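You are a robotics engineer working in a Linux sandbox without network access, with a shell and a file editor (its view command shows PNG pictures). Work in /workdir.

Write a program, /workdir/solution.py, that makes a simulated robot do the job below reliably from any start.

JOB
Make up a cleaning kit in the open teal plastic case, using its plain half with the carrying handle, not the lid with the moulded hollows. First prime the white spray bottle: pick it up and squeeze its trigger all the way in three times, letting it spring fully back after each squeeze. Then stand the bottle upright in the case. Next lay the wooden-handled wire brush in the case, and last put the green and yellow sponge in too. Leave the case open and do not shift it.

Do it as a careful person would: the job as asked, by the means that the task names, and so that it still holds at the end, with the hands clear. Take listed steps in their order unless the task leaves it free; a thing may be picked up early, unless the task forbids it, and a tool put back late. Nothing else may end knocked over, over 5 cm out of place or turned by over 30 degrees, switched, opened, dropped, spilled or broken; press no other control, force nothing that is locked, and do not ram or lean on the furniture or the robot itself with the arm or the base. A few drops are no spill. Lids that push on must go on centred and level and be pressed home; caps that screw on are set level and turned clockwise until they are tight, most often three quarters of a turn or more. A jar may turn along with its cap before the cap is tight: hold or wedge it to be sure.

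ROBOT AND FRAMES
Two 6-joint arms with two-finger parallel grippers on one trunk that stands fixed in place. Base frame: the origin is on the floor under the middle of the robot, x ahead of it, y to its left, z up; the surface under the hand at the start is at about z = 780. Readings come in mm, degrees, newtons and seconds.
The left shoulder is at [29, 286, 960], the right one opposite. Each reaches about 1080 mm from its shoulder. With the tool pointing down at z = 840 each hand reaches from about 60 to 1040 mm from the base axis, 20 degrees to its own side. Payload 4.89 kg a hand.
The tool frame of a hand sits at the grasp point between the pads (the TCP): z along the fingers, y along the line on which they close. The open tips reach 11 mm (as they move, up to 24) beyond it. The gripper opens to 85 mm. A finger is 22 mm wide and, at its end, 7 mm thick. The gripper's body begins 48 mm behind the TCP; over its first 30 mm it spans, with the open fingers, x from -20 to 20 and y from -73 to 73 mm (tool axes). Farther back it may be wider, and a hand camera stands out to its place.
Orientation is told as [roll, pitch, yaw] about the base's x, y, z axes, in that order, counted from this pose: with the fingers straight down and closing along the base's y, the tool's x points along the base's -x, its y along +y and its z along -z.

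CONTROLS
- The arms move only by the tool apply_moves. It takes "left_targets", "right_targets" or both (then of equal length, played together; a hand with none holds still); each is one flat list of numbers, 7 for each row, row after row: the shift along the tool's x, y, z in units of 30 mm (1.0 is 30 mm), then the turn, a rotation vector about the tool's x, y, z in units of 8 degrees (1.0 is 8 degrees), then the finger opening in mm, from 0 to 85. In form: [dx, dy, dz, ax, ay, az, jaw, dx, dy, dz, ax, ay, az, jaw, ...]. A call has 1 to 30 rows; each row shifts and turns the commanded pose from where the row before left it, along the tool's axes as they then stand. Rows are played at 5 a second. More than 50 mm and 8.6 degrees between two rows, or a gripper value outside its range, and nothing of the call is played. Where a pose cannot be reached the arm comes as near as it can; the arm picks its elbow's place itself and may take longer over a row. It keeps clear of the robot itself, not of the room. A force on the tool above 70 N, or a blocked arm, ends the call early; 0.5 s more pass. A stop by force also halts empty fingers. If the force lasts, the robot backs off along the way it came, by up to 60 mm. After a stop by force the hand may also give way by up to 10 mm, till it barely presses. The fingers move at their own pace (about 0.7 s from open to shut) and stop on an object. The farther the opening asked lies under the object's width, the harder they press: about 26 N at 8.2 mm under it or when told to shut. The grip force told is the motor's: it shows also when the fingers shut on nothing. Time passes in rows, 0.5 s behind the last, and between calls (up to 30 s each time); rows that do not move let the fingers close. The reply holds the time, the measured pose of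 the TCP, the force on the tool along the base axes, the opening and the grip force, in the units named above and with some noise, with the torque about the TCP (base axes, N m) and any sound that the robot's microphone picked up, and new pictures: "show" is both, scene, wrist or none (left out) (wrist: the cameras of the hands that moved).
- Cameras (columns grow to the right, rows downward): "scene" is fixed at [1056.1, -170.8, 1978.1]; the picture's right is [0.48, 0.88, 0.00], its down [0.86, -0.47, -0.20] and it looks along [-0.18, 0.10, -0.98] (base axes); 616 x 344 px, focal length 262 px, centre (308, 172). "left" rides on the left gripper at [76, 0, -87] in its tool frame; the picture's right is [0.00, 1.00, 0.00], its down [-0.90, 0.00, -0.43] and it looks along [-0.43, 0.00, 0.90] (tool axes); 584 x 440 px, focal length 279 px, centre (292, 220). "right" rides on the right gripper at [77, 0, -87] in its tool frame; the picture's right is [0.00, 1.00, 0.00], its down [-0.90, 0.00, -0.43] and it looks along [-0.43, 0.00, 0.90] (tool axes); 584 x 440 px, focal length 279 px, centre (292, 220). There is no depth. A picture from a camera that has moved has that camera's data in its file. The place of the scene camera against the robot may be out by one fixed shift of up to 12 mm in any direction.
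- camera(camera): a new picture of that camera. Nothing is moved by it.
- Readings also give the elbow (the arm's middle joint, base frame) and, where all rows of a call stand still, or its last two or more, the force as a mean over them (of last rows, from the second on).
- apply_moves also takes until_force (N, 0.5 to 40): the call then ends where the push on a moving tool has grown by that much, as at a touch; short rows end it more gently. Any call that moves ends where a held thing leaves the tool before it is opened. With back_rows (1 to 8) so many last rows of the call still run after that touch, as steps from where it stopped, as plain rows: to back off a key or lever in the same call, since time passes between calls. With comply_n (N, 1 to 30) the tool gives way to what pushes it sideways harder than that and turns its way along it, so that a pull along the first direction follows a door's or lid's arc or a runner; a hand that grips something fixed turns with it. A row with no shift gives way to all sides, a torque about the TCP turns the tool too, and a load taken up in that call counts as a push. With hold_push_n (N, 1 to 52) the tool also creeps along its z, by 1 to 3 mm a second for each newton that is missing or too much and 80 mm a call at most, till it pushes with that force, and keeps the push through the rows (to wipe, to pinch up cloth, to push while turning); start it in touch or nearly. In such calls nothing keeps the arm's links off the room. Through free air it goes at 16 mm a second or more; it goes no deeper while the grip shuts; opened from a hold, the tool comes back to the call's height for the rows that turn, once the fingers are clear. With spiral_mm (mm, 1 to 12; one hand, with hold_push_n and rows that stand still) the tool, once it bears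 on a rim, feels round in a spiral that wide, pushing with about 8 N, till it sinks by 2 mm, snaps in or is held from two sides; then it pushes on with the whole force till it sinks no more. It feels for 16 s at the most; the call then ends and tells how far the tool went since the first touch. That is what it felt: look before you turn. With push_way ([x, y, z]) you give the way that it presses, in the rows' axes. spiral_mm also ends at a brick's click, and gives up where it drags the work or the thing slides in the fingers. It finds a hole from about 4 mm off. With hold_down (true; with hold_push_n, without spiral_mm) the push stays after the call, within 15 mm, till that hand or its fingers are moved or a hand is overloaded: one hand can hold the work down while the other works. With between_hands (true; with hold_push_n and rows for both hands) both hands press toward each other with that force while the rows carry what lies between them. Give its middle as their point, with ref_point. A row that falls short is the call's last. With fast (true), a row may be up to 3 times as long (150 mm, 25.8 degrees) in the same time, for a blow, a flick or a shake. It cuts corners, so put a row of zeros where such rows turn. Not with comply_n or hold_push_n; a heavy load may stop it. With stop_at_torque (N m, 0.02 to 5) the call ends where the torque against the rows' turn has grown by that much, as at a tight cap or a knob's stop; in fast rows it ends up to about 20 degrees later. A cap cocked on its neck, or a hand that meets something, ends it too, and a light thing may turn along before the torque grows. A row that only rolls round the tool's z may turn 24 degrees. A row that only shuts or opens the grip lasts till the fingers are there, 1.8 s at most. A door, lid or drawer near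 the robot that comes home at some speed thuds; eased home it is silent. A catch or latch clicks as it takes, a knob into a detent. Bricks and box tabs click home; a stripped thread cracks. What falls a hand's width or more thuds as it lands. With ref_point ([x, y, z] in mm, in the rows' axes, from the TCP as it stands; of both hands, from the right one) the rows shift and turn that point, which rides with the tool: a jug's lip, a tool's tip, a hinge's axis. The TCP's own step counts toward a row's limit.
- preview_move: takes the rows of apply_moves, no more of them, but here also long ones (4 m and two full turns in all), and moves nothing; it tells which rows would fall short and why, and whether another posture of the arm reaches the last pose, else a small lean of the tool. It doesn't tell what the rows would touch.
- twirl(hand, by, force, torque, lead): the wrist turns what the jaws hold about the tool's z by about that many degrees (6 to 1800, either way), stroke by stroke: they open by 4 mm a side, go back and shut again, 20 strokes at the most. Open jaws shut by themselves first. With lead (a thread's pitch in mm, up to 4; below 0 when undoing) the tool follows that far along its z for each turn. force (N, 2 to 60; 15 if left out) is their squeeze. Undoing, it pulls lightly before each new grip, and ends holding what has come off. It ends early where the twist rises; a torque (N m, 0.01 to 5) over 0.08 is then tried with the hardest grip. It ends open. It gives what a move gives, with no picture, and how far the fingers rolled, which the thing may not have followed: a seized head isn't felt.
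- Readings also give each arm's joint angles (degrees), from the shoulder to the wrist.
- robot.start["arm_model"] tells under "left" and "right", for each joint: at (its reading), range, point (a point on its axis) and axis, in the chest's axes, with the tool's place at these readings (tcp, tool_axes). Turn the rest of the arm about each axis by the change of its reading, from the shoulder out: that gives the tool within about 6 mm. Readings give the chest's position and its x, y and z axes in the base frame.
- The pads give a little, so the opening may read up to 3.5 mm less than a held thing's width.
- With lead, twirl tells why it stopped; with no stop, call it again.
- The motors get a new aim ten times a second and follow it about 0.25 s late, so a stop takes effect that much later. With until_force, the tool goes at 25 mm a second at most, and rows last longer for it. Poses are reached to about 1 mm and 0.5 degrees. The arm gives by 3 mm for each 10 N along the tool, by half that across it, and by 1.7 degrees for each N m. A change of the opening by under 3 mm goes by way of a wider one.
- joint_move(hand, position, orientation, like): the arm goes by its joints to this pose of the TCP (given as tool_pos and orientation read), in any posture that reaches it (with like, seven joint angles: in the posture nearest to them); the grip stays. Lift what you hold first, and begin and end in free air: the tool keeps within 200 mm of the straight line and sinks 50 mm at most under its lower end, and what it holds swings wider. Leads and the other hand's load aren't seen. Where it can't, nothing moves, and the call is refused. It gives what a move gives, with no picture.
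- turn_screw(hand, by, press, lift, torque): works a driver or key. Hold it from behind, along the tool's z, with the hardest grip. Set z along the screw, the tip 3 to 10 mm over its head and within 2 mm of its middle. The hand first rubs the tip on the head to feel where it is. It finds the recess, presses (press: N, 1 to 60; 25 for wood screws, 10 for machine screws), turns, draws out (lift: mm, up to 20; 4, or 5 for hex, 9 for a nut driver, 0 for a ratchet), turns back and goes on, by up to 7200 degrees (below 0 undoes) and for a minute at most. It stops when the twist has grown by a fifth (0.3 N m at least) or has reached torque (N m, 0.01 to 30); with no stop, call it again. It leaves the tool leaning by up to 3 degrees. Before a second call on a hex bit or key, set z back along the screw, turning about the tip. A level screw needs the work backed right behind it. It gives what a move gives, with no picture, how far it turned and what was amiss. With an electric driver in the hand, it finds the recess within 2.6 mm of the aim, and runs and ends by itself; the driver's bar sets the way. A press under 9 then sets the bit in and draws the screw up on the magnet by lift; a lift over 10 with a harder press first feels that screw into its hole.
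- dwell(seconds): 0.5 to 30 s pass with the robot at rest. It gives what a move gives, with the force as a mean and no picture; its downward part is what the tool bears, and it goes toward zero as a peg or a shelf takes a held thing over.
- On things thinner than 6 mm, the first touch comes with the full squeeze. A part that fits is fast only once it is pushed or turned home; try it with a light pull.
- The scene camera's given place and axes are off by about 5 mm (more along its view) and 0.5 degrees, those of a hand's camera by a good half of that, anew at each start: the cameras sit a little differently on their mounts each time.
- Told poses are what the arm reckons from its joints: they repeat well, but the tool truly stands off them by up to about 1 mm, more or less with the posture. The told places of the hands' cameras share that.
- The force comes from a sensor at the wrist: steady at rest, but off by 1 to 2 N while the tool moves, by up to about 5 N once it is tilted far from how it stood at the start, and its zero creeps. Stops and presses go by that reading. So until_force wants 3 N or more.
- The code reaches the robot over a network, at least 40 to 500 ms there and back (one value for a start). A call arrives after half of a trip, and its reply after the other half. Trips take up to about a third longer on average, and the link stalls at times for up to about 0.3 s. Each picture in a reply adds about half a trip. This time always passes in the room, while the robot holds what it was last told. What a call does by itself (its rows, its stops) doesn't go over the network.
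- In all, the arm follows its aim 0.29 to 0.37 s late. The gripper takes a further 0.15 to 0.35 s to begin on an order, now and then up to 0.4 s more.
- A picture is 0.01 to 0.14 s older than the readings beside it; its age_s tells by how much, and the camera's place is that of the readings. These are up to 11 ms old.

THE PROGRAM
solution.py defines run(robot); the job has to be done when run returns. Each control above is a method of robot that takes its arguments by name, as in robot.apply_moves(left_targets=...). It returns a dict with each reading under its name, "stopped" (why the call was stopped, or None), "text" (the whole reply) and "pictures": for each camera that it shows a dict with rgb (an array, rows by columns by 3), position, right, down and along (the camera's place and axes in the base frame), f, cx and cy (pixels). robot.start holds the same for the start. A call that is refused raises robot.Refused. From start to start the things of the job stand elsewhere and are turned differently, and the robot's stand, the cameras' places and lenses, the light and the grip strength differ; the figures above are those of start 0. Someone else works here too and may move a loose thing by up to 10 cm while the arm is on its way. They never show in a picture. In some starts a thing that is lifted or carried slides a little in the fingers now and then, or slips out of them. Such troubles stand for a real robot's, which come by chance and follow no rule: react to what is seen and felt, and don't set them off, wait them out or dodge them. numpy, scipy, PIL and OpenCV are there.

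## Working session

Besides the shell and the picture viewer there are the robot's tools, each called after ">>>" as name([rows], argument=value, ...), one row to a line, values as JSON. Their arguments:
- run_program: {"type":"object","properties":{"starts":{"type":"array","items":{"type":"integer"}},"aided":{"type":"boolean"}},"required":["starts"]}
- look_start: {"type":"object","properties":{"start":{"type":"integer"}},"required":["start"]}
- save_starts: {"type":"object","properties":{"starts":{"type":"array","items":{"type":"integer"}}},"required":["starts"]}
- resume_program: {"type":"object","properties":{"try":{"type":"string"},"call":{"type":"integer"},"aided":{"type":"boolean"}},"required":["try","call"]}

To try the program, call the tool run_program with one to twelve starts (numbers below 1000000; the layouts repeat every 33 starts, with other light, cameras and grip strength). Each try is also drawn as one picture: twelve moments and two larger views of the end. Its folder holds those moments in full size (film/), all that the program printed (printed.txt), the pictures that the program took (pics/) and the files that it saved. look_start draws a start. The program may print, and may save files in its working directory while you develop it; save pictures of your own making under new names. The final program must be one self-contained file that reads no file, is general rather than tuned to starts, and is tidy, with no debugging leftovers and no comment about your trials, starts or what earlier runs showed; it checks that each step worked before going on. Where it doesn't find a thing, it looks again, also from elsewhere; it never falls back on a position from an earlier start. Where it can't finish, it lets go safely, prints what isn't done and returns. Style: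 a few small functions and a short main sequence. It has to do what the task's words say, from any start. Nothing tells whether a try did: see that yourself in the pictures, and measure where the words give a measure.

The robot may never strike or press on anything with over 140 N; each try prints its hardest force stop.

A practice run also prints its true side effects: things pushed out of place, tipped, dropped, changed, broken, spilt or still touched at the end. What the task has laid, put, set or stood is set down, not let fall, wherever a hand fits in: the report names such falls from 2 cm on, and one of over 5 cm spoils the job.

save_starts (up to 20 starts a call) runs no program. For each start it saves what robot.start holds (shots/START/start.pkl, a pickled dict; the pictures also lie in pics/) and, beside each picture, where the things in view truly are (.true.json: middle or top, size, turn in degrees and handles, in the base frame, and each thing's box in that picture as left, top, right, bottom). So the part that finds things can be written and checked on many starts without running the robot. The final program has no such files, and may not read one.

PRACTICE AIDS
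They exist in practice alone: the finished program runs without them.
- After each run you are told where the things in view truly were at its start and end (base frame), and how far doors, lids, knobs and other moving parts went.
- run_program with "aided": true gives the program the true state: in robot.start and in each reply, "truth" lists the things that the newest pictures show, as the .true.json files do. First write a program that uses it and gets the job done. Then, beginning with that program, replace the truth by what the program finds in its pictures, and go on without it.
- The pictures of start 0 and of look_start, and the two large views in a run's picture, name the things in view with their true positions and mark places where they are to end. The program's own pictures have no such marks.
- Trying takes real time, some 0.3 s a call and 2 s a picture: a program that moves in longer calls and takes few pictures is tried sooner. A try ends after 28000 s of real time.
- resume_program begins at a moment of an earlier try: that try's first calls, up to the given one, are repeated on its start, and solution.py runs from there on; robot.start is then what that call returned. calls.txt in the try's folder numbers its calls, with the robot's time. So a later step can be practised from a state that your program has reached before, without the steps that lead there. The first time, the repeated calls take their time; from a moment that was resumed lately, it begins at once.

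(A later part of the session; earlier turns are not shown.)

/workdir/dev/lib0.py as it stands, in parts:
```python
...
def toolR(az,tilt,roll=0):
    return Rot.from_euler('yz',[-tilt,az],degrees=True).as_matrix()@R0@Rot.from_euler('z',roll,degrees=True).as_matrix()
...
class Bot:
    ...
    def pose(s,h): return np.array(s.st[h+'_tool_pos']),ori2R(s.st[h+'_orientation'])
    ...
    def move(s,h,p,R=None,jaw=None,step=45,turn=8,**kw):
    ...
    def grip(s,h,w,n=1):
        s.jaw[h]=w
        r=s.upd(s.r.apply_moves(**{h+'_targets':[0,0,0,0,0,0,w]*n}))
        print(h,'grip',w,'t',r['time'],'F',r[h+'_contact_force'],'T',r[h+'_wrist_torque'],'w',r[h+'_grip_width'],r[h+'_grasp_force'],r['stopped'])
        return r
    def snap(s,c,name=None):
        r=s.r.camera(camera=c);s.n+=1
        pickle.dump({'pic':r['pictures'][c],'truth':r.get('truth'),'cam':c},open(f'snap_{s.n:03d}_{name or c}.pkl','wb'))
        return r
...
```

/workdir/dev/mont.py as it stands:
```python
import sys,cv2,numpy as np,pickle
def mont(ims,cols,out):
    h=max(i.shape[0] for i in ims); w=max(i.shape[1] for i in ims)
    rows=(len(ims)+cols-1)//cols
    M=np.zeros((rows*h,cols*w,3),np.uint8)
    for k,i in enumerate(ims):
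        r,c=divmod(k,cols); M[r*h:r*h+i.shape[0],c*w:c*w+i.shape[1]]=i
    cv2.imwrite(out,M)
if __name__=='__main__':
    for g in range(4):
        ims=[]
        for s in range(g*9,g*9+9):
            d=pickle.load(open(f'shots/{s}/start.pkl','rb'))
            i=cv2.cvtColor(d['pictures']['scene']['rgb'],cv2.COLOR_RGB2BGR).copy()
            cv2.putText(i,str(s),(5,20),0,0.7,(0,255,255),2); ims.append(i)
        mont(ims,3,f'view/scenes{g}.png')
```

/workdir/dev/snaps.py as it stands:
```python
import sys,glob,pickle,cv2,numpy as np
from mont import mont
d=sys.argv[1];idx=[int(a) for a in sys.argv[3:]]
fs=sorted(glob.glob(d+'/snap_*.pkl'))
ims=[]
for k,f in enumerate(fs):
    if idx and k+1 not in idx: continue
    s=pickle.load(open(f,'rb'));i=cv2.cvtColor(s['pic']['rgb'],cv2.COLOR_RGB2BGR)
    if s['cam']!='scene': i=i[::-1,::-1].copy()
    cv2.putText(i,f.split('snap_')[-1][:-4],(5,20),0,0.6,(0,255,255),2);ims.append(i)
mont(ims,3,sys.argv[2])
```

>>> run_program(starts=[0,1,2,3], aided=true)

```text
start 0: the program ran to its end; ended at 323 s after 122 calls; force stops 0; side effects: none; picture: runs/007_start0/film.png
truly, at the start (base frame, mm): spray bottle middle [738.0, -5.0, 915.0], turned -156.0 degrees; teal tool case top [969.0, -408.0, 788.0], turned -19.0 degrees; wire brush middle [705.0, 332.0, 800.0], turned 27.0 degrees; sponge middle [728.0, 134.0, 796.0]; tool case middle [959.0, -441.0, 816.0], turned -16.0 degrees; steel surface plate middle [417.0, 35.0, 786.0], turned -45.0 degrees; tester test key middle [849.0, 286.0, 852.0], slid to -0.0 (shut 0.0, open 2.0)
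truly, at the end (base frame, mm): spray bottle middle [906.0, -344.0, 923.0], turned 164.0 degrees; spray bottle trigger middle [941.0, -355.0, 1013.0], turned to -0.0 degrees (shut 0.0, open 20.0); teal tool case top [969.0, -408.0, 788.0], turned -19.0 degrees; wire brush middle [958.0, -449.0, 808.0], turned 160.0 degrees; sponge middle [727.0, 138.0, 796.0]; tool case middle [959.0, -441.0, 816.0], turned -16.0 degrees
truly, parts that move: tester test key slides from 0 (shut) to 2 (open) mm: -0 at the start, -0 to -0 on the way, -0 at the end; spray bottle trigger turns from 0 (shut) to 20 (open) degrees: -0 at the start, -0 to 20 on the way, -0 at the end; outer tool case latch turns from 0 (shut) to 100 (open) degrees: 17 at the start, 17 to 17 on the way, 17 at the end; tester run key slides from 0 (shut) to 2 (open) mm: -0 at the start, -0 to -0 on the way, -0 at the end; tool case lid turns from 0 (shut) to 175 (open) degrees: 175 at the start, 175 to 175 on the way, 175 at the end; inner tool case latch turns from 0 (shut) to 100 (open) degrees: 17 at the start, 17 to 17 on the way, 17 at the end
the fingers did not close properly on the sponge
the fingers did not close properly on the sponge
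the fingers did not close properly on the sponge
the fingers did not close properly on the sponge

start 1: the program ran to its end; ended at 351 s after 124 calls; force stops 0; side effects: none; picture: runs/007_start1/film.png
truly, at the start (base frame, mm): spray bottle middle [567.0, -15.0, 915.0], turned 175.0 degrees; spray bottle trigger middle [604.0, -19.0, 1005.0], turned to -0.0 degrees (shut 0.0, open 20.0); teal tool case top [896.0, -334.0, 788.0], turned -36.0 degrees; wire brush middle [643.0, 400.0, 800.0], turned -131.0 degrees; sponge middle [693.0, 170.0, 796.0]; tool case middle [877.0, -363.0, 816.0], turned -33.0 degrees; steel surface plate middle [382.0, 71.0, 786.0], turned -45.0 degrees; tester test key middle [814.0, 322.0, 852.0], slid to -0.0 (shut 0.0, open 2.0)
truly, at the end (base frame, mm): spray bottle middle [843.0, -261.0, 923.0], turned -32.0 degrees; spray bottle trigger middle [812.0, -241.0, 1013.0], turned to -0.0 degrees (shut 0.0, open 20.0); wire brush middle [877.0, -367.0, 808.0], turned -33.0 degrees; sponge middle [697.0, 169.0, 796.0]; tool case middle [877.0, -363.0, 816.0], turned -33.0 degrees
truly, parts that move: spray bottle trigger turns from 0 (shut) to 20 (open) degrees: -0 at the start, -0 to 20 on the way, -0 at the end; tester test key slides from 0 (shut) to 2 (open) mm: -0 at the start, -0 to -0 on the way, -0 at the end; outer tool case latch turns from 0 (shut) to 100 (open) degrees: 17 at the start, 17 to 17 on the way, 17 at the end; tester run key slides from 0 (shut) to 2 (open) mm: -0 at the start, -0 to -0 on the way, -0 at the end; tool case lid turns from 0 (shut) to 175 (open) degrees: 175 at the start, 175 to 175 on the way, 175 at the end; inner tool case latch turns from 0 (shut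) to 100 (open) degrees: 17 at the start, 17 to 17 on the way, 17 at the end; grinder switch slides from 0 (shut) to 12 (open) mm: 0 at the start, 0 to 0 on the way, 0 at the end
the fingers did not close properly on the sponge
the fingers did not close properly on the sponge
the fingers did not close properly on the sponge
the fingers did not close properly on the sponge

start 2: the program ran to its end; ended at 48 s after 18 calls; force stops 0; side effects: spray tipped; spray was dropped, not set down; spray bottle was let fall 11 cm into its place; picture: runs/007_start2/film.png
truly, at the start (base frame, mm): spray bottle middle [982.0, 163.0, 915.0], turned -111.0 degrees; teal tool case top [937.0, -314.0, 788.0], turned -166.0 degrees; wire brush middle [651.0, 441.0, 800.0], turned 30.0 degrees; sponge middle [693.0, 170.0, 796.0]; tool case middle [927.0, -281.0, 816.0], turned -163.0 degrees; steel surface plate middle [382.0, 71.0, 786.0], turned -45.0 degrees; tester test key middle [814.0, 322.0, 852.0], slid to -0.0 (shut 0.0, open 2.0); tester run key middle [880.0, 255.0, 852.0], slid to -0.0 (shut 0.0, open 2.0)
truly, at the end (base frame, mm): spray bottle middle [623.0, 128.0, 810.0], turned -138.0 degrees; spray bottle trigger middle [589.0, 219.0, 816.0], turned to -0.0 degrees (shut 0.0, open 20.0); teal tool case top [937.0, -314.0, 788.0], turned -166.0 degrees; wire brush middle [651.0, 441.0, 800.0], turned 30.0 degrees; sponge middle [701.0, 174.0, 798.0]; tool case middle [927.0, -281.0, 816.0], turned -163.0 degrees; tester run key middle [880.0, 255.0, 852.0], slid to -0.0 (shut 0.0, open 2.0); tester test key middle [814.0, 322.0, 852.0], slid to -0.0 (shut 0.0, open 2.0)
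truly, parts that move: tester test key slides from 0 (shut) to 2 (open) mm: -0 at the start, -0 to -0 on the way, -0 at the end; tester run key slides from 0 (shut) to 2 (open) mm: -0 at the start, -0 to -0 on the way, -0 at the end; spray bottle trigger turns from 0 (shut) to 20 (open) degrees: -0 at the start, -0 to -0 on the way, -0 at the end; tool case lid turns from 0 (shut) to 175 (open) degrees: 175 at the start, 175 to 175 on the way, 175 at the end; grinder collet turns from 0 (shut) to 360 (open) degrees: 0 at the start, 0 to 0 on the way, 0 at the end; grinder switch slides from 0 (shut) to 12 (open) mm: 0 at the start, 0 to 0 on the way, 0 at the end
the bottle is no longer between the fingers

start 3: the program ran to its end; ended at 47 s after 20 calls; force stops 0; side effects: spray is still touched; picture: runs/007_start3/film.png
truly, at the start (base frame, mm): spray bottle middle [851.0, -14.0, 915.0], turned -137.0 degrees; spray bottle trigger middle [878.0, 11.0, 1005.0], turned to -0.0 degrees (shut 0.0, open 20.0); teal tool case top [904.0, -344.0, 788.0], turned 65.0 degrees; wire brush middle [707.0, -11.0, 800.0], turned 136.0 degrees; sponge middle [764.0, 99.0, 796.0]; tool case middle [936.0, -358.0, 816.0], turned 68.0 degrees; outer tool case latch middle [501.0, -318.0, 894.0], turned to 17.0 degrees (shut 0.0, open 100.0); inner tool case latch middle [598.0, -81.0, 894.0], turned to 17.0 degrees (shut 0.0, open 100.0); steel surface plate middle [453.0, 0.0, 786.0], turned -45.0 degrees; tool case lid middle [687.0, -255.0, 816.0], turned to 175.0 degrees (shut 0.0, open 175.0)
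truly, at the end (base frame, mm): spray bottle middle [546.0, -26.0, 1094.0], turned -150.0 degrees; spray bottle trigger middle [576.0, -9.0, 1185.0], turned to -0.0 degrees (shut 0.0, open 20.0); teal tool case top [904.0, -344.0, 788.0], turned 65.0 degrees; wire brush middle [707.0, -11.0, 800.0], turned 136.0 degrees; sponge middle [764.0, 99.0, 796.0]; tool case middle [936.0, -358.0, 816.0], turned 68.0 degrees; inner tool case latch middle [598.0, -81.0, 894.0], turned to 17.0 degrees (shut 0.0, open 100.0); steel surface plate middle [453.0, 0.0, 786.0], turned -45.0 degrees; outer tool case latch middle [501.0, -318.0, 894.0], turned to 17.0 degrees (shut 0.0, open 100.0)
truly, parts that move: spray bottle trigger turns from 0 (shut) to 20 (open) degrees: -0 at the start, -0 to -0 on the way, -0 at the end; outer tool case latch turns from 0 (shut) to 100 (open) degrees: 17 at the start, 17 to 17 on the way, 17 at the end; inner tool case latch turns from 0 (shut) to 100 (open) degrees: 17 at the start, 17 to 17 on the way, 17 at the end; tool case lid turns from 0 (shut) to 175 (open) degrees: 175 at the start, 175 to 175 on the way, 175 at the end; tester run key slides from 0 (shut) to 2 (open) mm: -0 at the start, -0 to -0 on the way, -0 at the end; tester test key slides from 0 (shut) to 2 (open) mm: -0 at the start, -0 to -0 on the way, -0 at the end
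the bottle does not sit in the hand as expected
```

```bash
cd /workdir; sed -n '/^stow bottle/,$p' runs/007_start0/log.txt | cut -c1-170 | head -75; echo; cut -c1-260 runs/007_start2/log.txt | tail -22; echo;  cut -c1-170 runs/007_start3/log.txt | tail -22
```

```text
stow bottle
plan_berths
  margin 7.8 cpu 4.1
   #40 t108.3 r n25 [901, -344, 1129, -16, 36] F[0.4, 0.0, -8.6] w85.2/23.9 g26.2 
set_down right
   #41 t113.2 r n16g [901, -344, 1044, -16, 36] F[0.8, 0.5, -7.0] w85.2/23.9 g25.6 stopped in row 14 (right hand): the force on the tool changed by as much as was asked; 
   #42 t114.7 r n1 [900, -344, 1044, -16, 36] F[1.4, 0.6, -1.3] w85.2/59.5 g0.0 
   #43 t116.3 r n5 [901, -343, 1130, -16, 36] F[0.7, -0.1, -1.2] w85.2/59.5 g0.2 
   #44 snap 10 right
  fit bottle q0.89 a10916 at [ 900. -342.  788.] -16 moved [-4.   1.1  0. ] -0.0 ERR [-3.8 -0.1 -0. ] yaw -0.1 pitch -0.0 truetilt 0
fetch brush
plan_berths
  margin 8.1 cpu 2.6
bring_round brush
pick_up left brush 0
   #45 t126.2 r n19 [431, -481, 1203, 0, 0] F[0.4, 0.2, 0.0] w85.2/85.2 g0.1 
   #46 t130.9 l n17 [720, 340, 903, 27, 0] F[0.0, -0.9, 0.2] w50.5/85.2 g0.1 
   #47 snap 11 left
  fit brush q0.87 a12335 at [702. 330. 780.] 27 moved [-2. -1.  0.] 0.0 ERR [-3.7 -0.9  0. ] yaw -0.0 pitch -0.0 truetilt 0
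   #48 t132.2 l n2 [719, 339, 904, 27, 0] F[0.3, -0.2, 0.4] w50.5/85.2 g0.1 
   #49 t137.1 l n14g [719, 338, 814, 27, 0] F[0.0, 0.2, 0.7] w50.5/85.2 g0.1 
   #50 t138.5 l n1 [719, 338, 814, 27, 0] F[0.3, 0.2, 0.5] w29.4/85.2 g25.7 
   #51 t139.8 l n3 [719, 338, 848, 27, 0] F[0.9, 0.1, -1.4] w29.4/85.2 g26.4 
   #52 t143.7 l n16 [618, 207, 848, 20, 0] F[0.3, -0.7, -0.9] w29.4/85.2 g25.8 
set_down left
   #53 t146.4 l n9g [618, 207, 814, 20, 0] F[0.4, -0.2, 0.5] w29.4/85.2 g26.3 stopped in row 8 (left hand): the force on the tool changed by as much as was asked; the com
   #54 t147.7 l n1 [618, 207, 814, 20, 0] F[0.2, 0.1, 0.2] w41.9/85.2 g0.1 
   #55 t149.4 l n5 [619, 206, 903, 20, 0] F[0.3, -0.3, 0.0] w41.9/85.2 g0.0 
   #56 snap 12 left
  fit brush q0.89 a12364 at [600. 200. 780.] 20 moved [0. 0. 0.] -0.0 ERR [-2.6 -1.2  0. ] yaw -0.0 pitch -0.0 truetilt 0
pick_up right brush
   #57 t154.3 l n17 [430, 479, 1201, 0, 0] F[-0.2, -0.2, 0.2] w84.9/85.2 g0.0 
   #58 t161.2 r n29 [615, 206, 906, 20, -1] F[0.0, 0.2, 0.2] w84.9/50.5 g0.0 
   #59 snap 13 right
  fit brush q0.78 a12068 at [598. 200. 780.] 20 moved [-2.  1.  0.] -0.0 ERR [-4.6 -0.2  0. ] yaw -0.0 pitch -0.0 truetilt 0
   #60 t162.5 r n2 [613, 208, 906, 20, 0] F[0.7, 0.4, 0.0] w84.9/50.5 g0.0 
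   #61 t167.3 r n14g [611, 208, 816, 20, -1] F[0.1, -0.1, 0.4] w84.9/50.5 g0.1 
   #62 t168.8 r n1 [611, 208, 816, 20, -1] F[-0.5, -0.9, 1.9] w84.9/29.4 g25.0 
   #63 t170.0 r n3 [612, 207, 851, 20, -1] F[0.7, 1.3, -0.8] w84.9/29.4 g25.2 
stow brush
plan_berths
  margin 8.1 cpu 2.0
   #64 t178.9 r n30 [644, -426, 902, 79, 0] F[0.7, 0.6, -1.1] w84.9/29.4 g25.9 
   #65 t185.6 r n30 [942, -447, 911, 158, 0] F[0.5, 0.6, -1.5] w84.9/29.4 g25.9 
   #66 t186.7 r n2 [948, -445, 911, 160, 0] F[0.4, -0.1, -1.0] w84.9/29.4 g26.3 
set_down right
   #67 t191.5 r n16g [949, -444, 824, 160, 0] F[0.7, 0.1, 1.3] w84.9/29.4 g26.2 stopped in row 14 (right hand): the force on the tool changed by as much as was asked; the
   #68 t193.4 r n1 [948, -445, 824, 160, 0] F[0.7, 0.2, 1.2] w84.9/41.9 g0.1 
   #69 t195.0 r n5 [949, -447, 910, 160, 0] F[-0.2, 0.5, 0.4] w84.9/41.9 g0.1 
   #70 snap 14 right
  fit brush q0.75 a12351 at [ 965. -451.  788.] 159 moved [ 4. -1.  0.] -0.4 ERR [-7.2 -0.1  0. ] yaw -0.5 pitch -0.0 truetilt 0
fetch sponge
plan_berths
  margin 8.4 cpu 0.2
pick_up right sponge
   #71 t196.3 l n1 [431, 479, 1201, 0, 0] F[0.4, -0.2, 0.0] w84.9/41.9 g0.0 
   #72 t204.0 r n30 [697, -109, 903, 56, 25] F[-0.9, 0.8, 0.1] w84.9/85.2 g0.0 
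   #73 t206.6 r n10 [724, 130, 899, 34, 30] F[-1.3, 1.2, -1.1] w84.9/85.2 g0.1 
   #74 snap 15 right
  fit sponge q0.97 a17242 at [726. 134. 780.] 35 moved [-2.  2.  0.] 1.3 ERR [-1.5  1.3  0. ] yaw -0.2 pitch -0.0 truetilt None
   #75 t207.9 r n2 [720, 130, 899, 35, 30] F[-0.9, 1.4, -0.9] w84.9/85.2 g0.0 
   #76 t212.8 r n14g [720, 130, 808, 35, 30] F[-0.7, 1.2, -0.5] w84.9/85.2 g0.0 
   #77 t214.8 r n1 [720, 130, 810, 35, 30] F[-1.0, 0.7, 3.0] w84.9/48.4 g6.4 
TROUBLE in pick_up the fingers did not close properly on the sponge
TROUBLE in fetch the fingers did not close properly on the sponge
survey
   #78 t217.9 l n12 [561, 218, 1299, -5, 12] F[0.1, 0.1, 0.3] w84.9/48.4 g0.1 
   #79 t225.3 r n30 [624, -233, 1307, 7, 13] F[-0.6, 0.0, 0.2] w84.9/85.2 g0.0 
   #80 t226.4 r n2 [621, -260, 1302, 5, 12] F[0.3, 0.8, -0.2] w84.9/85.2 g0.0 
   #81 snap 16 left
   #82 snap 17 right
   #83 snap 18 scene
  fit sponge q0.91 a3340 at [728. 137. 780.] 36 moved [-0.1  2.   0. ] 2.5 ERR [0.4 0.5 0. ] yaw 1.1 pitch -0.0 truetilt None
fetch sponge
plan_berths

   #6 t14.2 r n11 [852, -326, 1170, 7, 8] F[-0.8, 0.8, 0.9] w85.1/85.1 g0.1 
   #7 snap 4 right
  fit case q0.92 a79985 at [ 967. -428.  780.] -164 moved [-1.9  1.   0. ] -0.2 ERR [4.7 0.8 0. ] yaw -0.6 pitch -0.0 truetilt 0
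fetch bottle
plan_berths
  margin 11.2 cpu 5.7
bring_round bottle
pick_up left bottle -40
   #8 t27.5 r n18 [430, -479, 1200, 0, 0] F[-0.3, 0.8, 0.2] w85.1/85.1 g0.1 
   #9 t32.4 l n18 [978, 158, 1125, 30, 50] F[-0.8, 1.0, -3.4] w70.4/85.1 g0.0 
   #10 snap 5 left
  fit bottle q0.76 a23544 at [983. 163. 780.] 69 moved [ 3.8 -2.1  0. ] -1.7 ERR [ 2.7 -1.3  0. ] yaw -0.1 pitch -0.0 truetilt 0
   #11 t34.2 l n2 [981, 162, 1125, 29, 50] F[-0.9, 1.2, -3.3] w70.4/85.1 g0.1 
   #12 t39.2 l n14g [981, 162, 1036, 29, 50] F[-0.8, 0.4, -3.3] w70.4/85.1 g0.0 
   #13 t41.4 l n1 [981, 162, 1036, 29, 50] F[-1.2, 0.6, -3.8] w24.0/85.1 g33.3 stopped in row 1 (left hand): the held thing left the tool; the commanded pose is now the measured one
   #14 t42.9 l n3 [981, 162, 1071, 29, 50] F[-1.4, 1.1, -3.7] w23.1/85.1 g32.8 
   #15 t47.1 l n20 [766, 41, 1123, 59, 50] F[0.2, 0.7, -5.2] w9.9/85.1 g0.1 stopped in row 18 (left hand): the held thing left the tool; the commanded pose is now the measured one
TROUBLE in bring_round the bottle is no longer between the fingers
TROUBLE in fetch the bottle is no longer between the fingers
   #16 snap 6 left
   #17 snap 7 right
   #18 snap 8 scene

  fit case q0.92 a69062 at [ 794. -301.  780.] 69 moved [-0.2  1.   0. ] 0.8 ERR [-0.4  2.4  0. ] yaw 0.7 pitch -0.0 truetilt 0
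fetch bottle
plan_berths
  margin 6.0 cpu 5.2
pick_up right bottle
   #8 t22.9 l n12 [430, 480, 1200, 0, 0] F[0.0, -0.7, 0.6] w85.2/85.2 g0.1 
   #9 t26.7 r n13 [845, -20, 1125, 46, 20] F[0.0, 0.8, -0.8] w85.2/70.4 g0.0 
   #10 snap 5 right
  fit bottle q0.85 a10595 at [847. -17. 780.] 45 moved [0.  0.1 0. ] -1.7 ERR [-3.2  0.1 -0. ] yaw 1.5 pitch -0.0 truetilt 0
   #11 t27.9 r n2 [845, -20, 1125, 45, 20] F[0.6, 0.3, -0.3] w85.2/70.4 g0.1 
   #12 t32.7 r n14g [845, -19, 1035, 45, 20] F[0.4, 0.4, 0.4] w85.2/70.0 g0.0 
   #13 t34.5 r n1 [845, -20, 1035, 45, 20] F[0.7, 0.9, 0.0] w85.2/24.0 g21.9 
   #14 t35.8 r n3 [845, -20, 1070, 45, 20] F[0.4, 1.3, -8.4] w85.2/24.0 g21.7 
prime
   #15 t40.4 r n20 [538, -31, 1214, 30, 20] F[1.1, 0.8, -8.0] w85.2/24.0 g21.4 
   #16 t46.5 l n27 [494, 82, 1171, -60, 85] F[3.3, -0.2, -0.3] w85.2/24.0 g0.1 
   #17 snap 6 left
  fit bottle q0.03 a30469 at [552. -23. 959.] 30 moved [13.5 -0.  -0. ] -0.0 ERR [ 2.  -0.3  0.2] yaw 0.2 pitch -2.8 truetilt 1
TROUBLE in prime the bottle does not sit in the hand as expected
   #18 snap 7 left
   #19 snap 8 right
   #20 snap 9 scene
```

View /workdir/runs/007_start2/film.png

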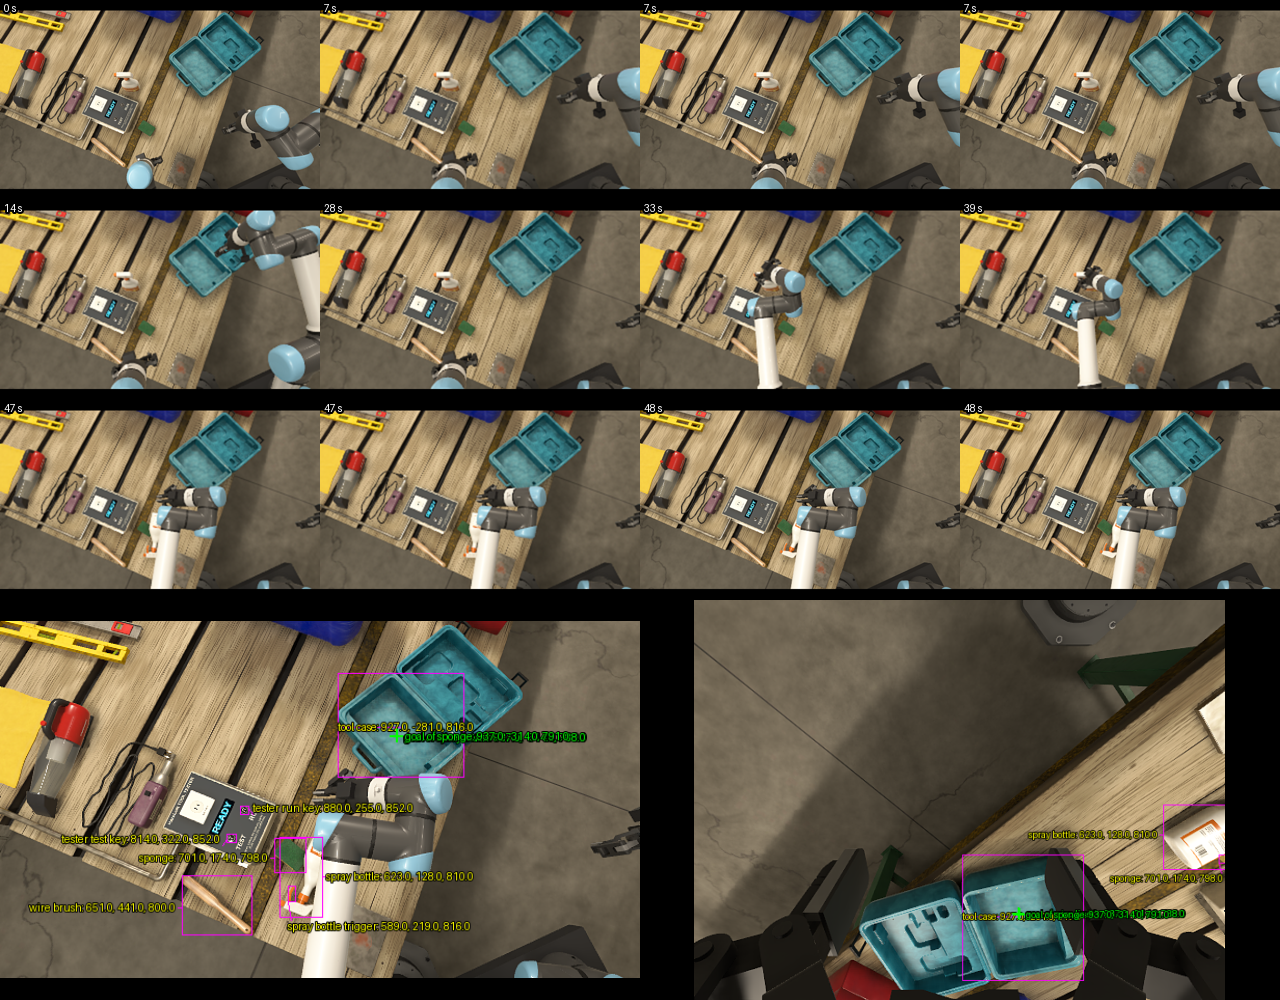

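```bash
cd /workdir; cat > dev/e4.py <<'E'
def run(robot):
    b=Bot(robot);print(robot.start['text'][:300])
    def tr(c):
        r=b.snap(c)
        for t in r['truth']:
            if 'bottle' in t['name']:print({k:v for k,v in t.items() if k!='box'})
    tr('left');tr('scene');b.jaw['left']=10
    b.move('right',[800,-250,1100],toolR(60,70));tr('right')
    p,R=b.pose('left');b.move('left',p+[0,0,35],R,step=12);tr('left');tr('right')
E
cat dev/lib0.py dev/e4.py > solution.py
```

```text
(no output)
```

>>> resume_program(try="007_start2", call=13, aided=true)

```text
start 2: the program ran to its end; ended at 48 s after 7 calls; force stops 0; side effects: spray is still touched; picture: runs/008_start2/film.png
truly, at the start (base frame, mm): spray bottle middle [982.0, 163.0, 915.0], turned -111.0 degrees; teal tool case top [937.0, -314.0, 788.0], turned -166.0 degrees; wire brush middle [651.0, 441.0, 800.0], turned 30.0 degrees; sponge middle [693.0, 170.0, 796.0]; tool case middle [927.0, -281.0, 816.0], turned -163.0 degrees; steel surface plate middle [382.0, 71.0, 786.0], turned -45.0 degrees; tester test key middle [814.0, 322.0, 852.0], slid to -0.0 (shut 0.0, open 2.0); tester run key middle [880.0, 255.0, 852.0], slid to -0.0 (shut 0.0, open 2.0)
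truly, at the end (base frame, mm): spray bottle middle [990.0, 168.0, 917.0], turned -151.0 degrees; spray bottle trigger middle [1023.0, 185.0, 1007.0], turned to -0.0 degrees (shut 0.0, open 20.0); teal tool case top [937.0, -314.0, 788.0], turned -166.0 degrees; wire brush middle [651.0, 441.0, 800.0], turned 30.0 degrees; sponge middle [693.0, 170.0, 796.0]; tool case middle [927.0, -281.0, 816.0], turned -163.0 degrees; tester run key middle [880.0, 255.0, 852.0], slid to -0.0 (shut 0.0, open 2.0); tester test key middle [814.0, 322.0, 852.0], slid to -0.0 (shut 0.0, open 2.0); grinder collet middle [1152.0, 417.0, 809.0], turned to 0.0 degrees (shut 0.0, open 360.0); grinder switch middle [1051.0, 520.0, 843.0], slid to 0.0 (shut 0.0, open 12.0)
truly, parts that move: tester test key slides from 0 (shut) to 2 (open) mm: -0 at the start, -0 to -0 on the way, -0 at the end; tester run key slides from 0 (shut) to 2 (open) mm: -0 at the start, -0 to -0 on the way, -0 at the end; tool case lid turns from 0 (shut) to 175 (open) degrees: 175 at the start, 175 to 175 on the way, 175 at the end; grinder collet turns from 0 (shut) to 360 (open) degrees: 0 at the start, 0 to 0 on the way, 0 at the end; grinder switch slides from 0 (shut) to 12 (open) mm: 0 at the start, 0 to 0 on the way, 0 at the end; spray bottle trigger turns from 0 (shut) to 20 (open) degrees: -0 at the start, -0 to -0 on the way, -0 at the end
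time: 41.4
left_tool_pos: [980.7, 162.2, 1035.4]
left_orientation: [-0.2, -49.9, 29.1]
left_contact_force: [-1.2, 0.6, -3.8]
left_mean force: [-0.66, 0.46, -3.14]
left_wrist_torque: [0.18, -0.46, 0.01]
left_grip_width: 24.0
left_grasp_force: 33.0
left_joint angles: [15.3, 57.8, 0.0, 40.9, 139.1, 122
{'name': 'spray bottle', 'centre': [990.0, 166.0, 915.0], 'size': [111.0, 58.0, 270.0], 'yaw': -151.0, 'tilt': 0, 'foot_top_z': [780.0, 1050.0]}
{'name': 'spray bottle', 'centre': [990.0, 166.0, 915.0], 'size': [111.0, 58.0, 270.0], 'yaw': -151.0, 'tilt': 0, 'foot_top_z': [780.0, 1050.0]}
right t 45.2 err [-0.2  0.   0. ] 0.3 F [-2.4, 1.0, 1.5] T [-0.3, -0.02, -0.33] w 85.1 0.1 q [-14.8, 28.0, 0.0, 94.4, 158.0, 25.3, -51.7]
{'name': 'spray bottle', 'centre': [990.0, 166.0, 915.0], 'size': [111.0, 58.0, 270.0], 'yaw': -151.0, 'tilt': 0, 'foot_top_z': [780.0, 1050.0]}
{'name': 'spray bottle trigger', 'centre': [1022.0, 184.0, 1005.0], 'handles': [[1028.0, 187.0, 1000.0]], 'moves': 'turns', 'axis': [-0.49, 0.87, 0.0], 'pivot': [1018.0, 182.0, 1028.0], 'now': -0.0, 'shut_open': [0.0, 20.0]}
left t 47.9 err [ 0.8  0.5 -0.4] 0.2 F [-0.7, 0.6, -6.6] T [0.1, -0.43, -0.08] w 24.0 32.4 q [15.3, 57.1, 0.0, 37.2, 134.5, 122.1, 32.2]
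{'name': 'spray bottle', 'centre': [990.0, 168.0, 917.0], 'size': [111.0, 58.0, 270.0], 'yaw': -151.0, 'tilt': 1, 'foot_top_z': [782.0, 1052.0]}
{'name': 'spray bottle trigger', 'centre': [1023.0, 185.0, 1007.0], 'handles': [[1029.0, 189.0, 1002.0]], 'moves': 'turns', 'axis': [-0.49, 0.87, 0.01], 'pivot': [1019.0, 183.0, 1030.0], 'now': -0.0, 'shut_open': [0.0, 20.0]}
{'name': 'spray bottle', 'centre': [990.0, 168.0, 917.0], 'size': [111.0, 58.0, 270.0], 'yaw': -151.0, 'tilt': 1, 'foot_top_z': [782.0, 1052.0]}
{'name': 'spray bottle trigger', 'centre': [1023.0, 185.0, 1007.0], 'handles': [[1029.0, 189.0, 1002.0]], 'moves': 'turns', 'axis': [-0.49, 0.87, 0.01], 'pivot': [1019.0, 183.0, 1030.0], 'now': -0.0, 'shut_open': [0.0, 20.0]}
```

```bash
cd /workdir/dev; python3 snaps.py ../runs/008_start2 ../view/a.png 1 3 4 5;  python3 snaps.py ../runs/007_start3 ../view/b.png 6 8 9; python3 -c "
import cv2,numpy as np
a=cv2.imread('../view/a.png');b=cv2.imread('../view/b.png');w=min(a.shape[1],b.shape[1]);cv2.imwrite('../view/a.png',np.vstack([a[:,:w],b[:,:w]]))"; grep -h -i -E "slid|slip|left the" ../runs/008_start2/*.txt | head
```

```text
(no output)
```

View /workdir/view/a.png

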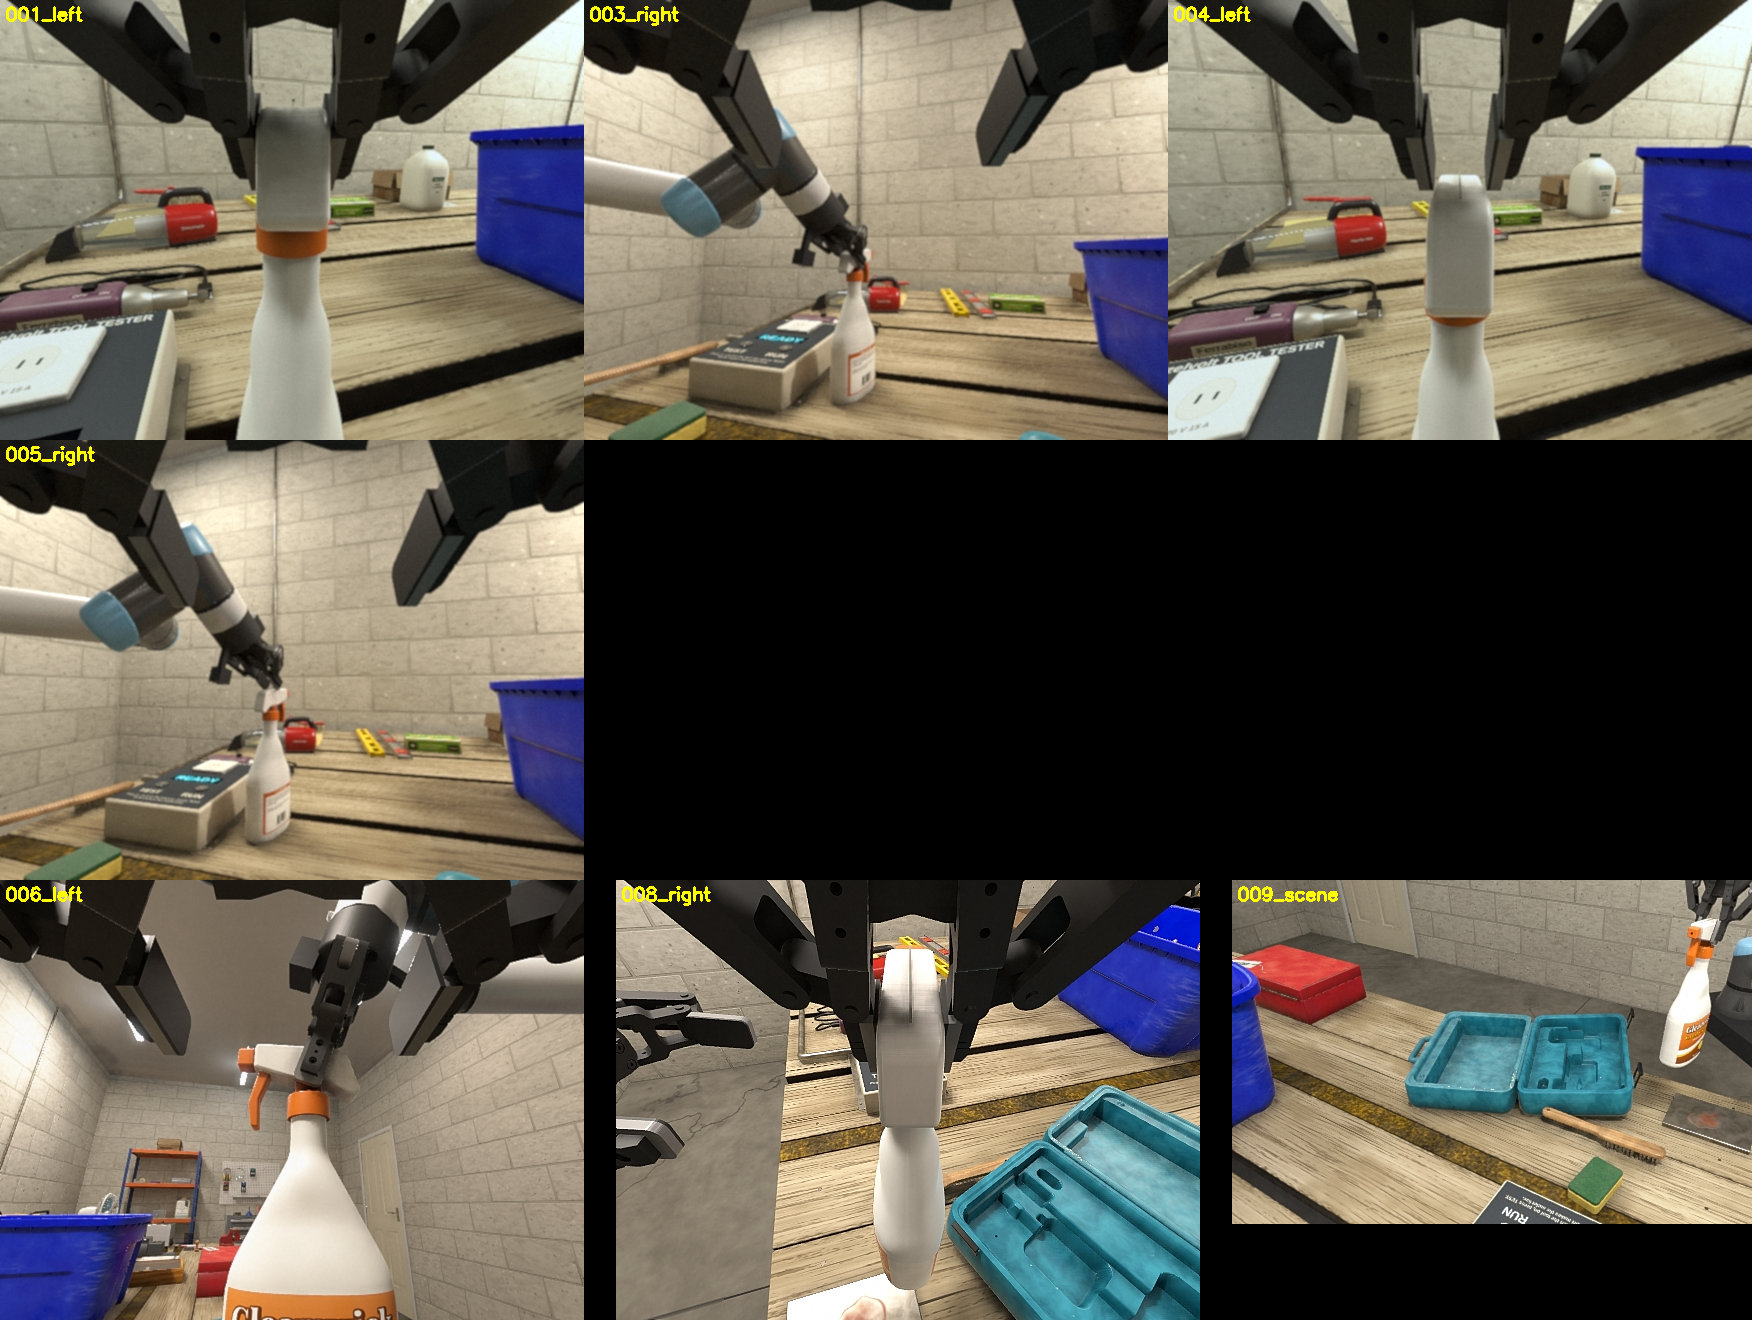

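```bash
cd /workdir; cat > dev/e4.py <<'E'
def run(robot):
    b=Bot(robot)
    def tr(c='left'):
        r=b.snap(c)
        for t in r['truth']:
            if 'spray bottle'==t['name']:print('   ',t['centre'],t['yaw'],t['tilt'])
    p,R=b.pose('left')
    b.grip('left',45);b.grip('left',10);tr()
    for k in range(3):
        for z in (8,20,35):
            b.move('left',p+[0,0,z],R,step=12);tr()
        b.move('left',p+[0,0,-3],R,step=5,until_force=3)
        b.grip('left',45);b.move('left',p,R);b.grip('left',10);tr()
E
cat dev/lib0.py dev/e4.py > solution.py; python3 - <<'E'
import pickle,glob
for r in ('007_start3','007_start0','007_start1'):
    print([(f.split('snap_')[1][:5],pickle.load(open(f,'rb'))['wood'].round(2).tolist()) for f in sorted(glob.glob(f'/workdir/runs/{r}/snap*'))[:15]])
E
grep -A3 -m1 "g.*w85.*/2[34]" runs/007_start1/log.txt | cut -c1-150
```

```text
[('001_l', [0.12999999523162842, 0.23999999463558197, 155.8699951171875]), ('002_r', [0.12999999523162842, 0.23999999463558197, 203.86000061035156]), ('003_s', [0.10999999940395355, 0.23000000417232513, 183.24000549316406]), ('004_r', [0.14000000059604645, 0.25, 196.0500030517578]), ('005_r', [0.12999999523162842, 0.23999999463558197, 199.1699981689453]), ('006_l', [0.10000000149011612, 0.1599999964237213, 132.0500030517578]), ('007_l', [0.10000000149011612, 0.1599999964237213, 136.72999572753906]), ('008_r', [0.12999999523162842, 0.23999999463558197, 198.9499969482422]), ('009_s', [0.10999999940395355, 0.23000000417232513, 185.07000732421875])]
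[('001_l', [0.10000000149011612, 0.23000000417232513, 183.42999267578125]), ('002_r', [0.12999999523162842, 0.25999999046325684, 183.52999877929688]), ('003_s', [0.10999999940395355, 0.17000000178813934, 157.88999938964844]), ('004_r', [0.12999999523162842, 0.25999999046325684, 177.24000549316406]), ('005_r', [0.12999999523162842, 0.25, 183.5500030517578]), ('006_l', [0.10000000149011612, 0.23000000417232513, 183.42999267578125]), ('007_l', [0.10000000149011612, 0.23000000417232513, 183.42999267578125]), ('008_l', [0.10000000149011612, 0.23000000417232513, 183.42999267578125]), ('009_l', [0.10000000149011612, 0.23000000417232513, 183.42999267578125]), ('010_r', [0.12999999523162842, 0.23000000417232513, 171.0399932861328]), ('011_l', [0.11999999731779099, 0.25999999046325684, 164.7100067138672]), ('012_l', [0.10999999940395355, 0.25999999046325684, 153.22000122070312]), ('013_r', [0.12999999523162842, 0.25999999046325684, 185.52999877929688]), ('014_r', [0.12999999523162842, 0.25999999046325684, 185.52999877929688]), ('015_r', [0.12999999523162842, 0.25999999046325684, 192.1999969482422])]
[('001_l', [0.05000000074505806, 0.20999999344348907, 141.49000549316406]), ('002_r', [0.11999999731779099, 0.25, 157.5800018310547]), ('003_s', [0.10999999940395355, 0.20999999344348907, 186.30999755859375]), ('004_r', [0.11999999731779099, 0.25, 147.6199951171875]), ('005_r', [0.11999999731779099, 0.23999999463558197, 167.38999938964844]), ('006_l', [0.05000000074505806, 0.20999999344348907, 141.49000549316406]), ('007_l', [0.05000000074505806, 0.20999999344348907, 141.49000549316406]), ('008_l', [0.05000000074505806, 0.20999999344348907, 141.49000549316406]), ('009_l', [0.05000000074505806, 0.20999999344348907, 141.49000549316406]), ('010_r', [0.11999999731779099, 0.23999999463558197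, 164.97999572753906]), ('011_l', [0.05999999865889549, 0.23000000417232513, 129.94000244140625]), ('012_l', [0.05000000074505806, 0.2199999988079071, 139.0800018310547]), ('013_r', [0.11999999731779099, 0.23999999463558197, 166.19000244140625]), ('014_r', [0.11999999731779099, 0.23999999463558197, 166.19000244140625]), ('015_r', [0.11999999731779099, 0.25, 162.30999755859375])]
   #18 t53.9 l n18g [674, -46, 1029, -60, 85] F[-4.0, -1.4, 0.6] w85.1/23.9 g0.0 
squeeze
   #19 t57.6 l n10 [667, -45, 1029, -60, 85] F[-1.0, -1.0, 0.7] w52.4/23.9 g25.9  heard: click
   #20 t58.7 l n1 [667, -45, 1029, -60, 85] F[-1.3, -1.1, 0.6] w52.4/23.9 g25.7 
```

>>> resume_program(try="007_start2", call=13, aided=true)

```text
start 2: the program ran to its end; ended at 78 s after 36 calls; force stops 0; side effects: spray is still touched; picture: runs/009_start2/film.png
truly, at the start (base frame, mm): spray bottle middle [982.0, 163.0, 915.0], turned -111.0 degrees; teal tool case top [937.0, -314.0, 788.0], turned -166.0 degrees; wire brush middle [651.0, 441.0, 800.0], turned 30.0 degrees; sponge middle [693.0, 170.0, 796.0]; tool case middle [927.0, -281.0, 816.0], turned -163.0 degrees; steel surface plate middle [382.0, 71.0, 786.0], turned -45.0 degrees; tester test key middle [814.0, 322.0, 852.0], slid to -0.0 (shut 0.0, open 2.0); tester run key middle [880.0, 255.0, 852.0], slid to -0.0 (shut 0.0, open 2.0)
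truly, at the end (base frame, mm): spray bottle middle [989.0, 165.0, 915.0], turned -151.0 degrees; teal tool case top [937.0, -314.0, 788.0], turned -166.0 degrees; wire brush middle [651.0, 441.0, 800.0], turned 30.0 degrees; sponge middle [693.0, 170.0, 796.0]; tool case middle [927.0, -281.0, 816.0], turned -163.0 degrees; grinder collet middle [1152.0, 417.0, 809.0], turned to 0.0 degrees (shut 0.0, open 360.0); grinder switch middle [1051.0, 520.0, 843.0], slid to 0.0 (shut 0.0, open 12.0); die grinder middle [1049.0, 521.0, 809.0], turned -45.0 degrees; grinder plug middle [1195.0, 453.0, 789.0], turned -45.0 degrees
truly, parts that move: tester test key slides from 0 (shut) to 2 (open) mm: -0 at the start, -0 to -0 on the way, -0 at the end; tester run key slides from 0 (shut) to 2 (open) mm: -0 at the start, -0 to -0 on the way, -0 at the end; spray bottle trigger turns from 0 (shut) to 20 (open) degrees: -0 at the start, -0 to -0 on the way, -0 at the end; grinder collet turns from 0 (shut) to 360 (open) degrees: 0 at the start, 0 to 0 on the way, 0 at the end; grinder switch slides from 0 (shut) to 12 (open) mm: 0 at the start, 0 to 0 on the way, 0 at the end
ne
left t 54.7 err [ 0.1 -0.2  0.2] 0.1 F [-0.3, 0.5, -3.5] T [0.14, -0.4, -0.01] w 44.9 0.0 q [15.4, 57.9, 0.0, 40.8, 139.1, 122.3, 32.2]
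left grip 10 t 56.4 F [-0.4, 0.2, -3.5] T [0.14, -0.44, -0.07] w 24.0 32.9 None
    [989.0, 165.0, 915.0] -151.0 0
left t 57.7 err [ 1.1  0.1 -2.5] 0.2 F [-0.8, 0.6, -12.3] T [0.12, -0.48, -0.08] w 24.0 32.9 q [15.3, 57.8, 0.0, 40.0, 138.1, 122.2, 32.2]
    [989.0, 165.0, 921.0] -151.0 0
left t 59.3 err [-1.3 -0.2  1.8] 0.4 F [-0.8, 0.3, -12.0] T [0.18, -0.46, -0.06] w 24.0 32.6 q [15.5, 57.0, 0.0, 39.6, 137.3, 122.6, 32.0]
    [988.0, 165.0, 937.0] -151.0 0
left t 60.9 err [-0.1  0.4  1.4] 0.3 F [-2.0, -0.2, -2.8] T [0.21, -0.5, -0.04] w 9.2 0.0 q [15.3, 56.8, 0.0, 37.6, 135.0, 122.0, 32.3]
    [990.0, 164.0, 915.0] -151.0 0
STOP stopped in row 1 (left hand): the held thing left the tool; the commanded pose is now the measured one
left t 62.0 err [-0.1  0.4 39.3] 0.2 F [-0.3, 0.7, -3.0] T [0.18, -0.52, -0.09] w 9.2 0.1 q [15.3, 56.8, 0.0, 37.6, 134.9, 122.1, 32.3]
left grip 45 t 63.6 F [-1.1, 0.2, -4.3] T [0.21, -0.53, -0.05] w 45.1 0.0 None
left t 64.7 err [-0.3  0.3  0.2] 0.3 F [0.0, 0.1, -3.8] T [0.19, -0.37, 0.03] w 45.1 0.0 q [15.3, 57.7, 0.0, 41.3, 139.6, 122.1, 32.3]
left grip 10 t 66.4 F [-0.1, 0.0, -3.5] T [0.14, -0.46, -0.05] w 24.0 32.8 None
    [990.0, 165.0, 915.0] -151.0 0
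left t 67.7 err [ 1.3  0.  -3.7] 0.4 F [-0.6, -0.3, -12.3] T [0.2, -0.45, 0.02] w 24.0 32.8 q [15.3, 58.0, 0.0, 39.7, 137.6, 122.1, 32.3]
    [990.0, 166.0, 919.0] -151.0 0
left t 69.2 err [-0.9  0.   2.9] 0.2 F [-1.0, 0.6, -12.5] T [0.15, -0.52, -0.1] w 24.0 32.9 q [15.4, 57.1, 0.0, 39.1, 136.7, 122.4, 32.1]
    [989.0, 166.0, 938.0] -151.0 0
left t 70.8 err [ 0.3 -0.1 -0.3] 0.2 F [-1.1, 0.6, -12.6] T [0.18, -0.54, -0.11] w 24.0 32.8 q [15.4, 57.1, 0.0, 37.4, 135.0, 122.4, 32.1]
    [990.0, 166.0, 949.0] -151.0 0
STOP stopped in row 8 (left hand): the force on the tool changed by as much as was asked; the commanded pose now lies on the row's line, as far along as the tool got
left t 73.7 err [ 0.  -0.9  3.3] 0.2 F [-0.2, 0.4, -9.3] T [0.17, -0.4, -0.02] w 24.0 33.0 q [15.4, 57.8, 0.0, 40.8, 139.0, 122.0, 32.4]
left grip 45 t 75.3 F [-0.9, 0.3, -3.6] T [0.17, -0.44, -0.04] w 44.9 0.0 None
left t 76.4 err [-0.6  0.5  0.2] 0.2 F [-0.7, 0.6, -4.0] T [0.17, -0.51, -0.05] w 44.9 0.0 q [15.3, 57.7, 0.0, 41.2, 139.2, 122.0, 32.3]
left grip 10 t 78.1 F [-0.7, -0.4, -3.9] T [0.2, -0.54, -0.07] w 24.0 32.9 None
    [989.0, 165.0, 915.0] -151.0 1
```

```bash
cd /workdir; head -24 runs/009_start2/printed.txt | cut -c1-140
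```

```text
left grip 45 t 43.0 F [-0.6, 0.3, -3.8] T [0.17, -0.44, -0.01] w 44.9 0.2 None
left grip 10 t 44.7 F [-0.9, 0.7, -3.6] T [0.13, -0.41, 0.0] w 24.0 32.8 None
    [990.0, 166.0, 915.0] -151.0 0
left t 46.1 err [ 0.8  0.3 -2.8] 0.2 F [-0.9, 1.0, -12.0] T [0.11, -0.44, -0.14] w 24.0 32.7 q [15.3, 57.8, 0.0, 40.1, 138.1, 122.1, 32.2]
    [990.0, 166.0, 921.0] -151.0 0
left t 47.7 err [-0.2 -0.6  2.2] 0.3 F [-0.6, 0.6, -11.9] T [0.12, -0.38, -0.05] w 24.0 32.7 q [15.5, 57.2, 0.0, 39.1, 136.9, 122.5, 32.1]
    [990.0, 166.0, 937.0] -151.0 0
left t 49.2 err [-0.6  0.7  0.1] 0.2 F [-0.7, 0.6, -12.2] T [0.13, -0.45, -0.07] w 24.0 33.2 q [15.4, 56.8, 0.0, 37.9, 135.2, 122.4, 32.1]
    [989.0, 167.0, 950.0] -151.0 0
STOP stopped in row 8 (left hand): the force on the tool changed by as much as was asked; the commanded pose now lies on the row's line, as 
left t 52.1 err [ 0.  -0.3  3.3] 0.4 F [-1.4, 0.5, -9.2] T [0.15, -0.55, -0.1] w 24.0 32.6 q [15.3, 57.7, 0.0, 40.9, 138.8, 121.9, 32.5]
left grip 45 t 53.6 F [-0.6, 0.9, -3.7] T [0.12, -0.44, -0.08] w 44.9 0.2 None
left t 54.7 err [ 0.1 -0.2  0.2] 0.1 F [-0.3, 0.5, -3.5] T [0.14, -0.4, -0.01] w 44.9 0.0 q [15.4, 57.9, 0.0, 40.8, 139.1, 122.3, 32.2]
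left grip 10 t 56.4 F [-0.4, 0.2, -3.5] T [0.14, -0.44, -0.07] w 24.0 32.9 None
    [989.0, 165.0, 915.0] -151.0 0
left t 57.7 err [ 1.1  0.1 -2.5] 0.2 F [-0.8, 0.6, -12.3] T [0.12, -0.48, -0.08] w 24.0 32.9 q [15.3, 57.8, 0.0, 40.0, 138.1, 122.2, 32.2]
    [989.0, 165.0, 921.0] -151.0 0
left t 59.3 err [-1.3 -0.2  1.8] 0.4 F [-0.8, 0.3, -12.0] T [0.18, -0.46, -0.06] w 24.0 32.6 q [15.5, 57.0, 0.0, 39.6, 137.3, 122.6, 32.0]
    [988.0, 165.0, 937.0] -151.0 0
left t 60.9 err [-0.1  0.4  1.4] 0.3 F [-2.0, -0.2, -2.8] T [0.21, -0.5, -0.04] w 9.2 0.0 q [15.3, 56.8, 0.0, 37.6, 135.0, 122.0, 32.3]
    [990.0, 164.0, 915.0] -151.0 0
STOP stopped in row 1 (left hand): the held thing left the tool; the commanded pose is now the measured one
left t 62.0 err [-0.1  0.4 39.3] 0.2 F [-0.3, 0.7, -3.0] T [0.18, -0.52, -0.09] w 9.2 0.1 q [15.3, 56.8, 0.0, 37.6, 134.9, 122.1, 32.3]
left grip 45 t 63.6 F [-1.1, 0.2, -4.3] T [0.21, -0.53, -0.05] w 45.1 0.0 None
```

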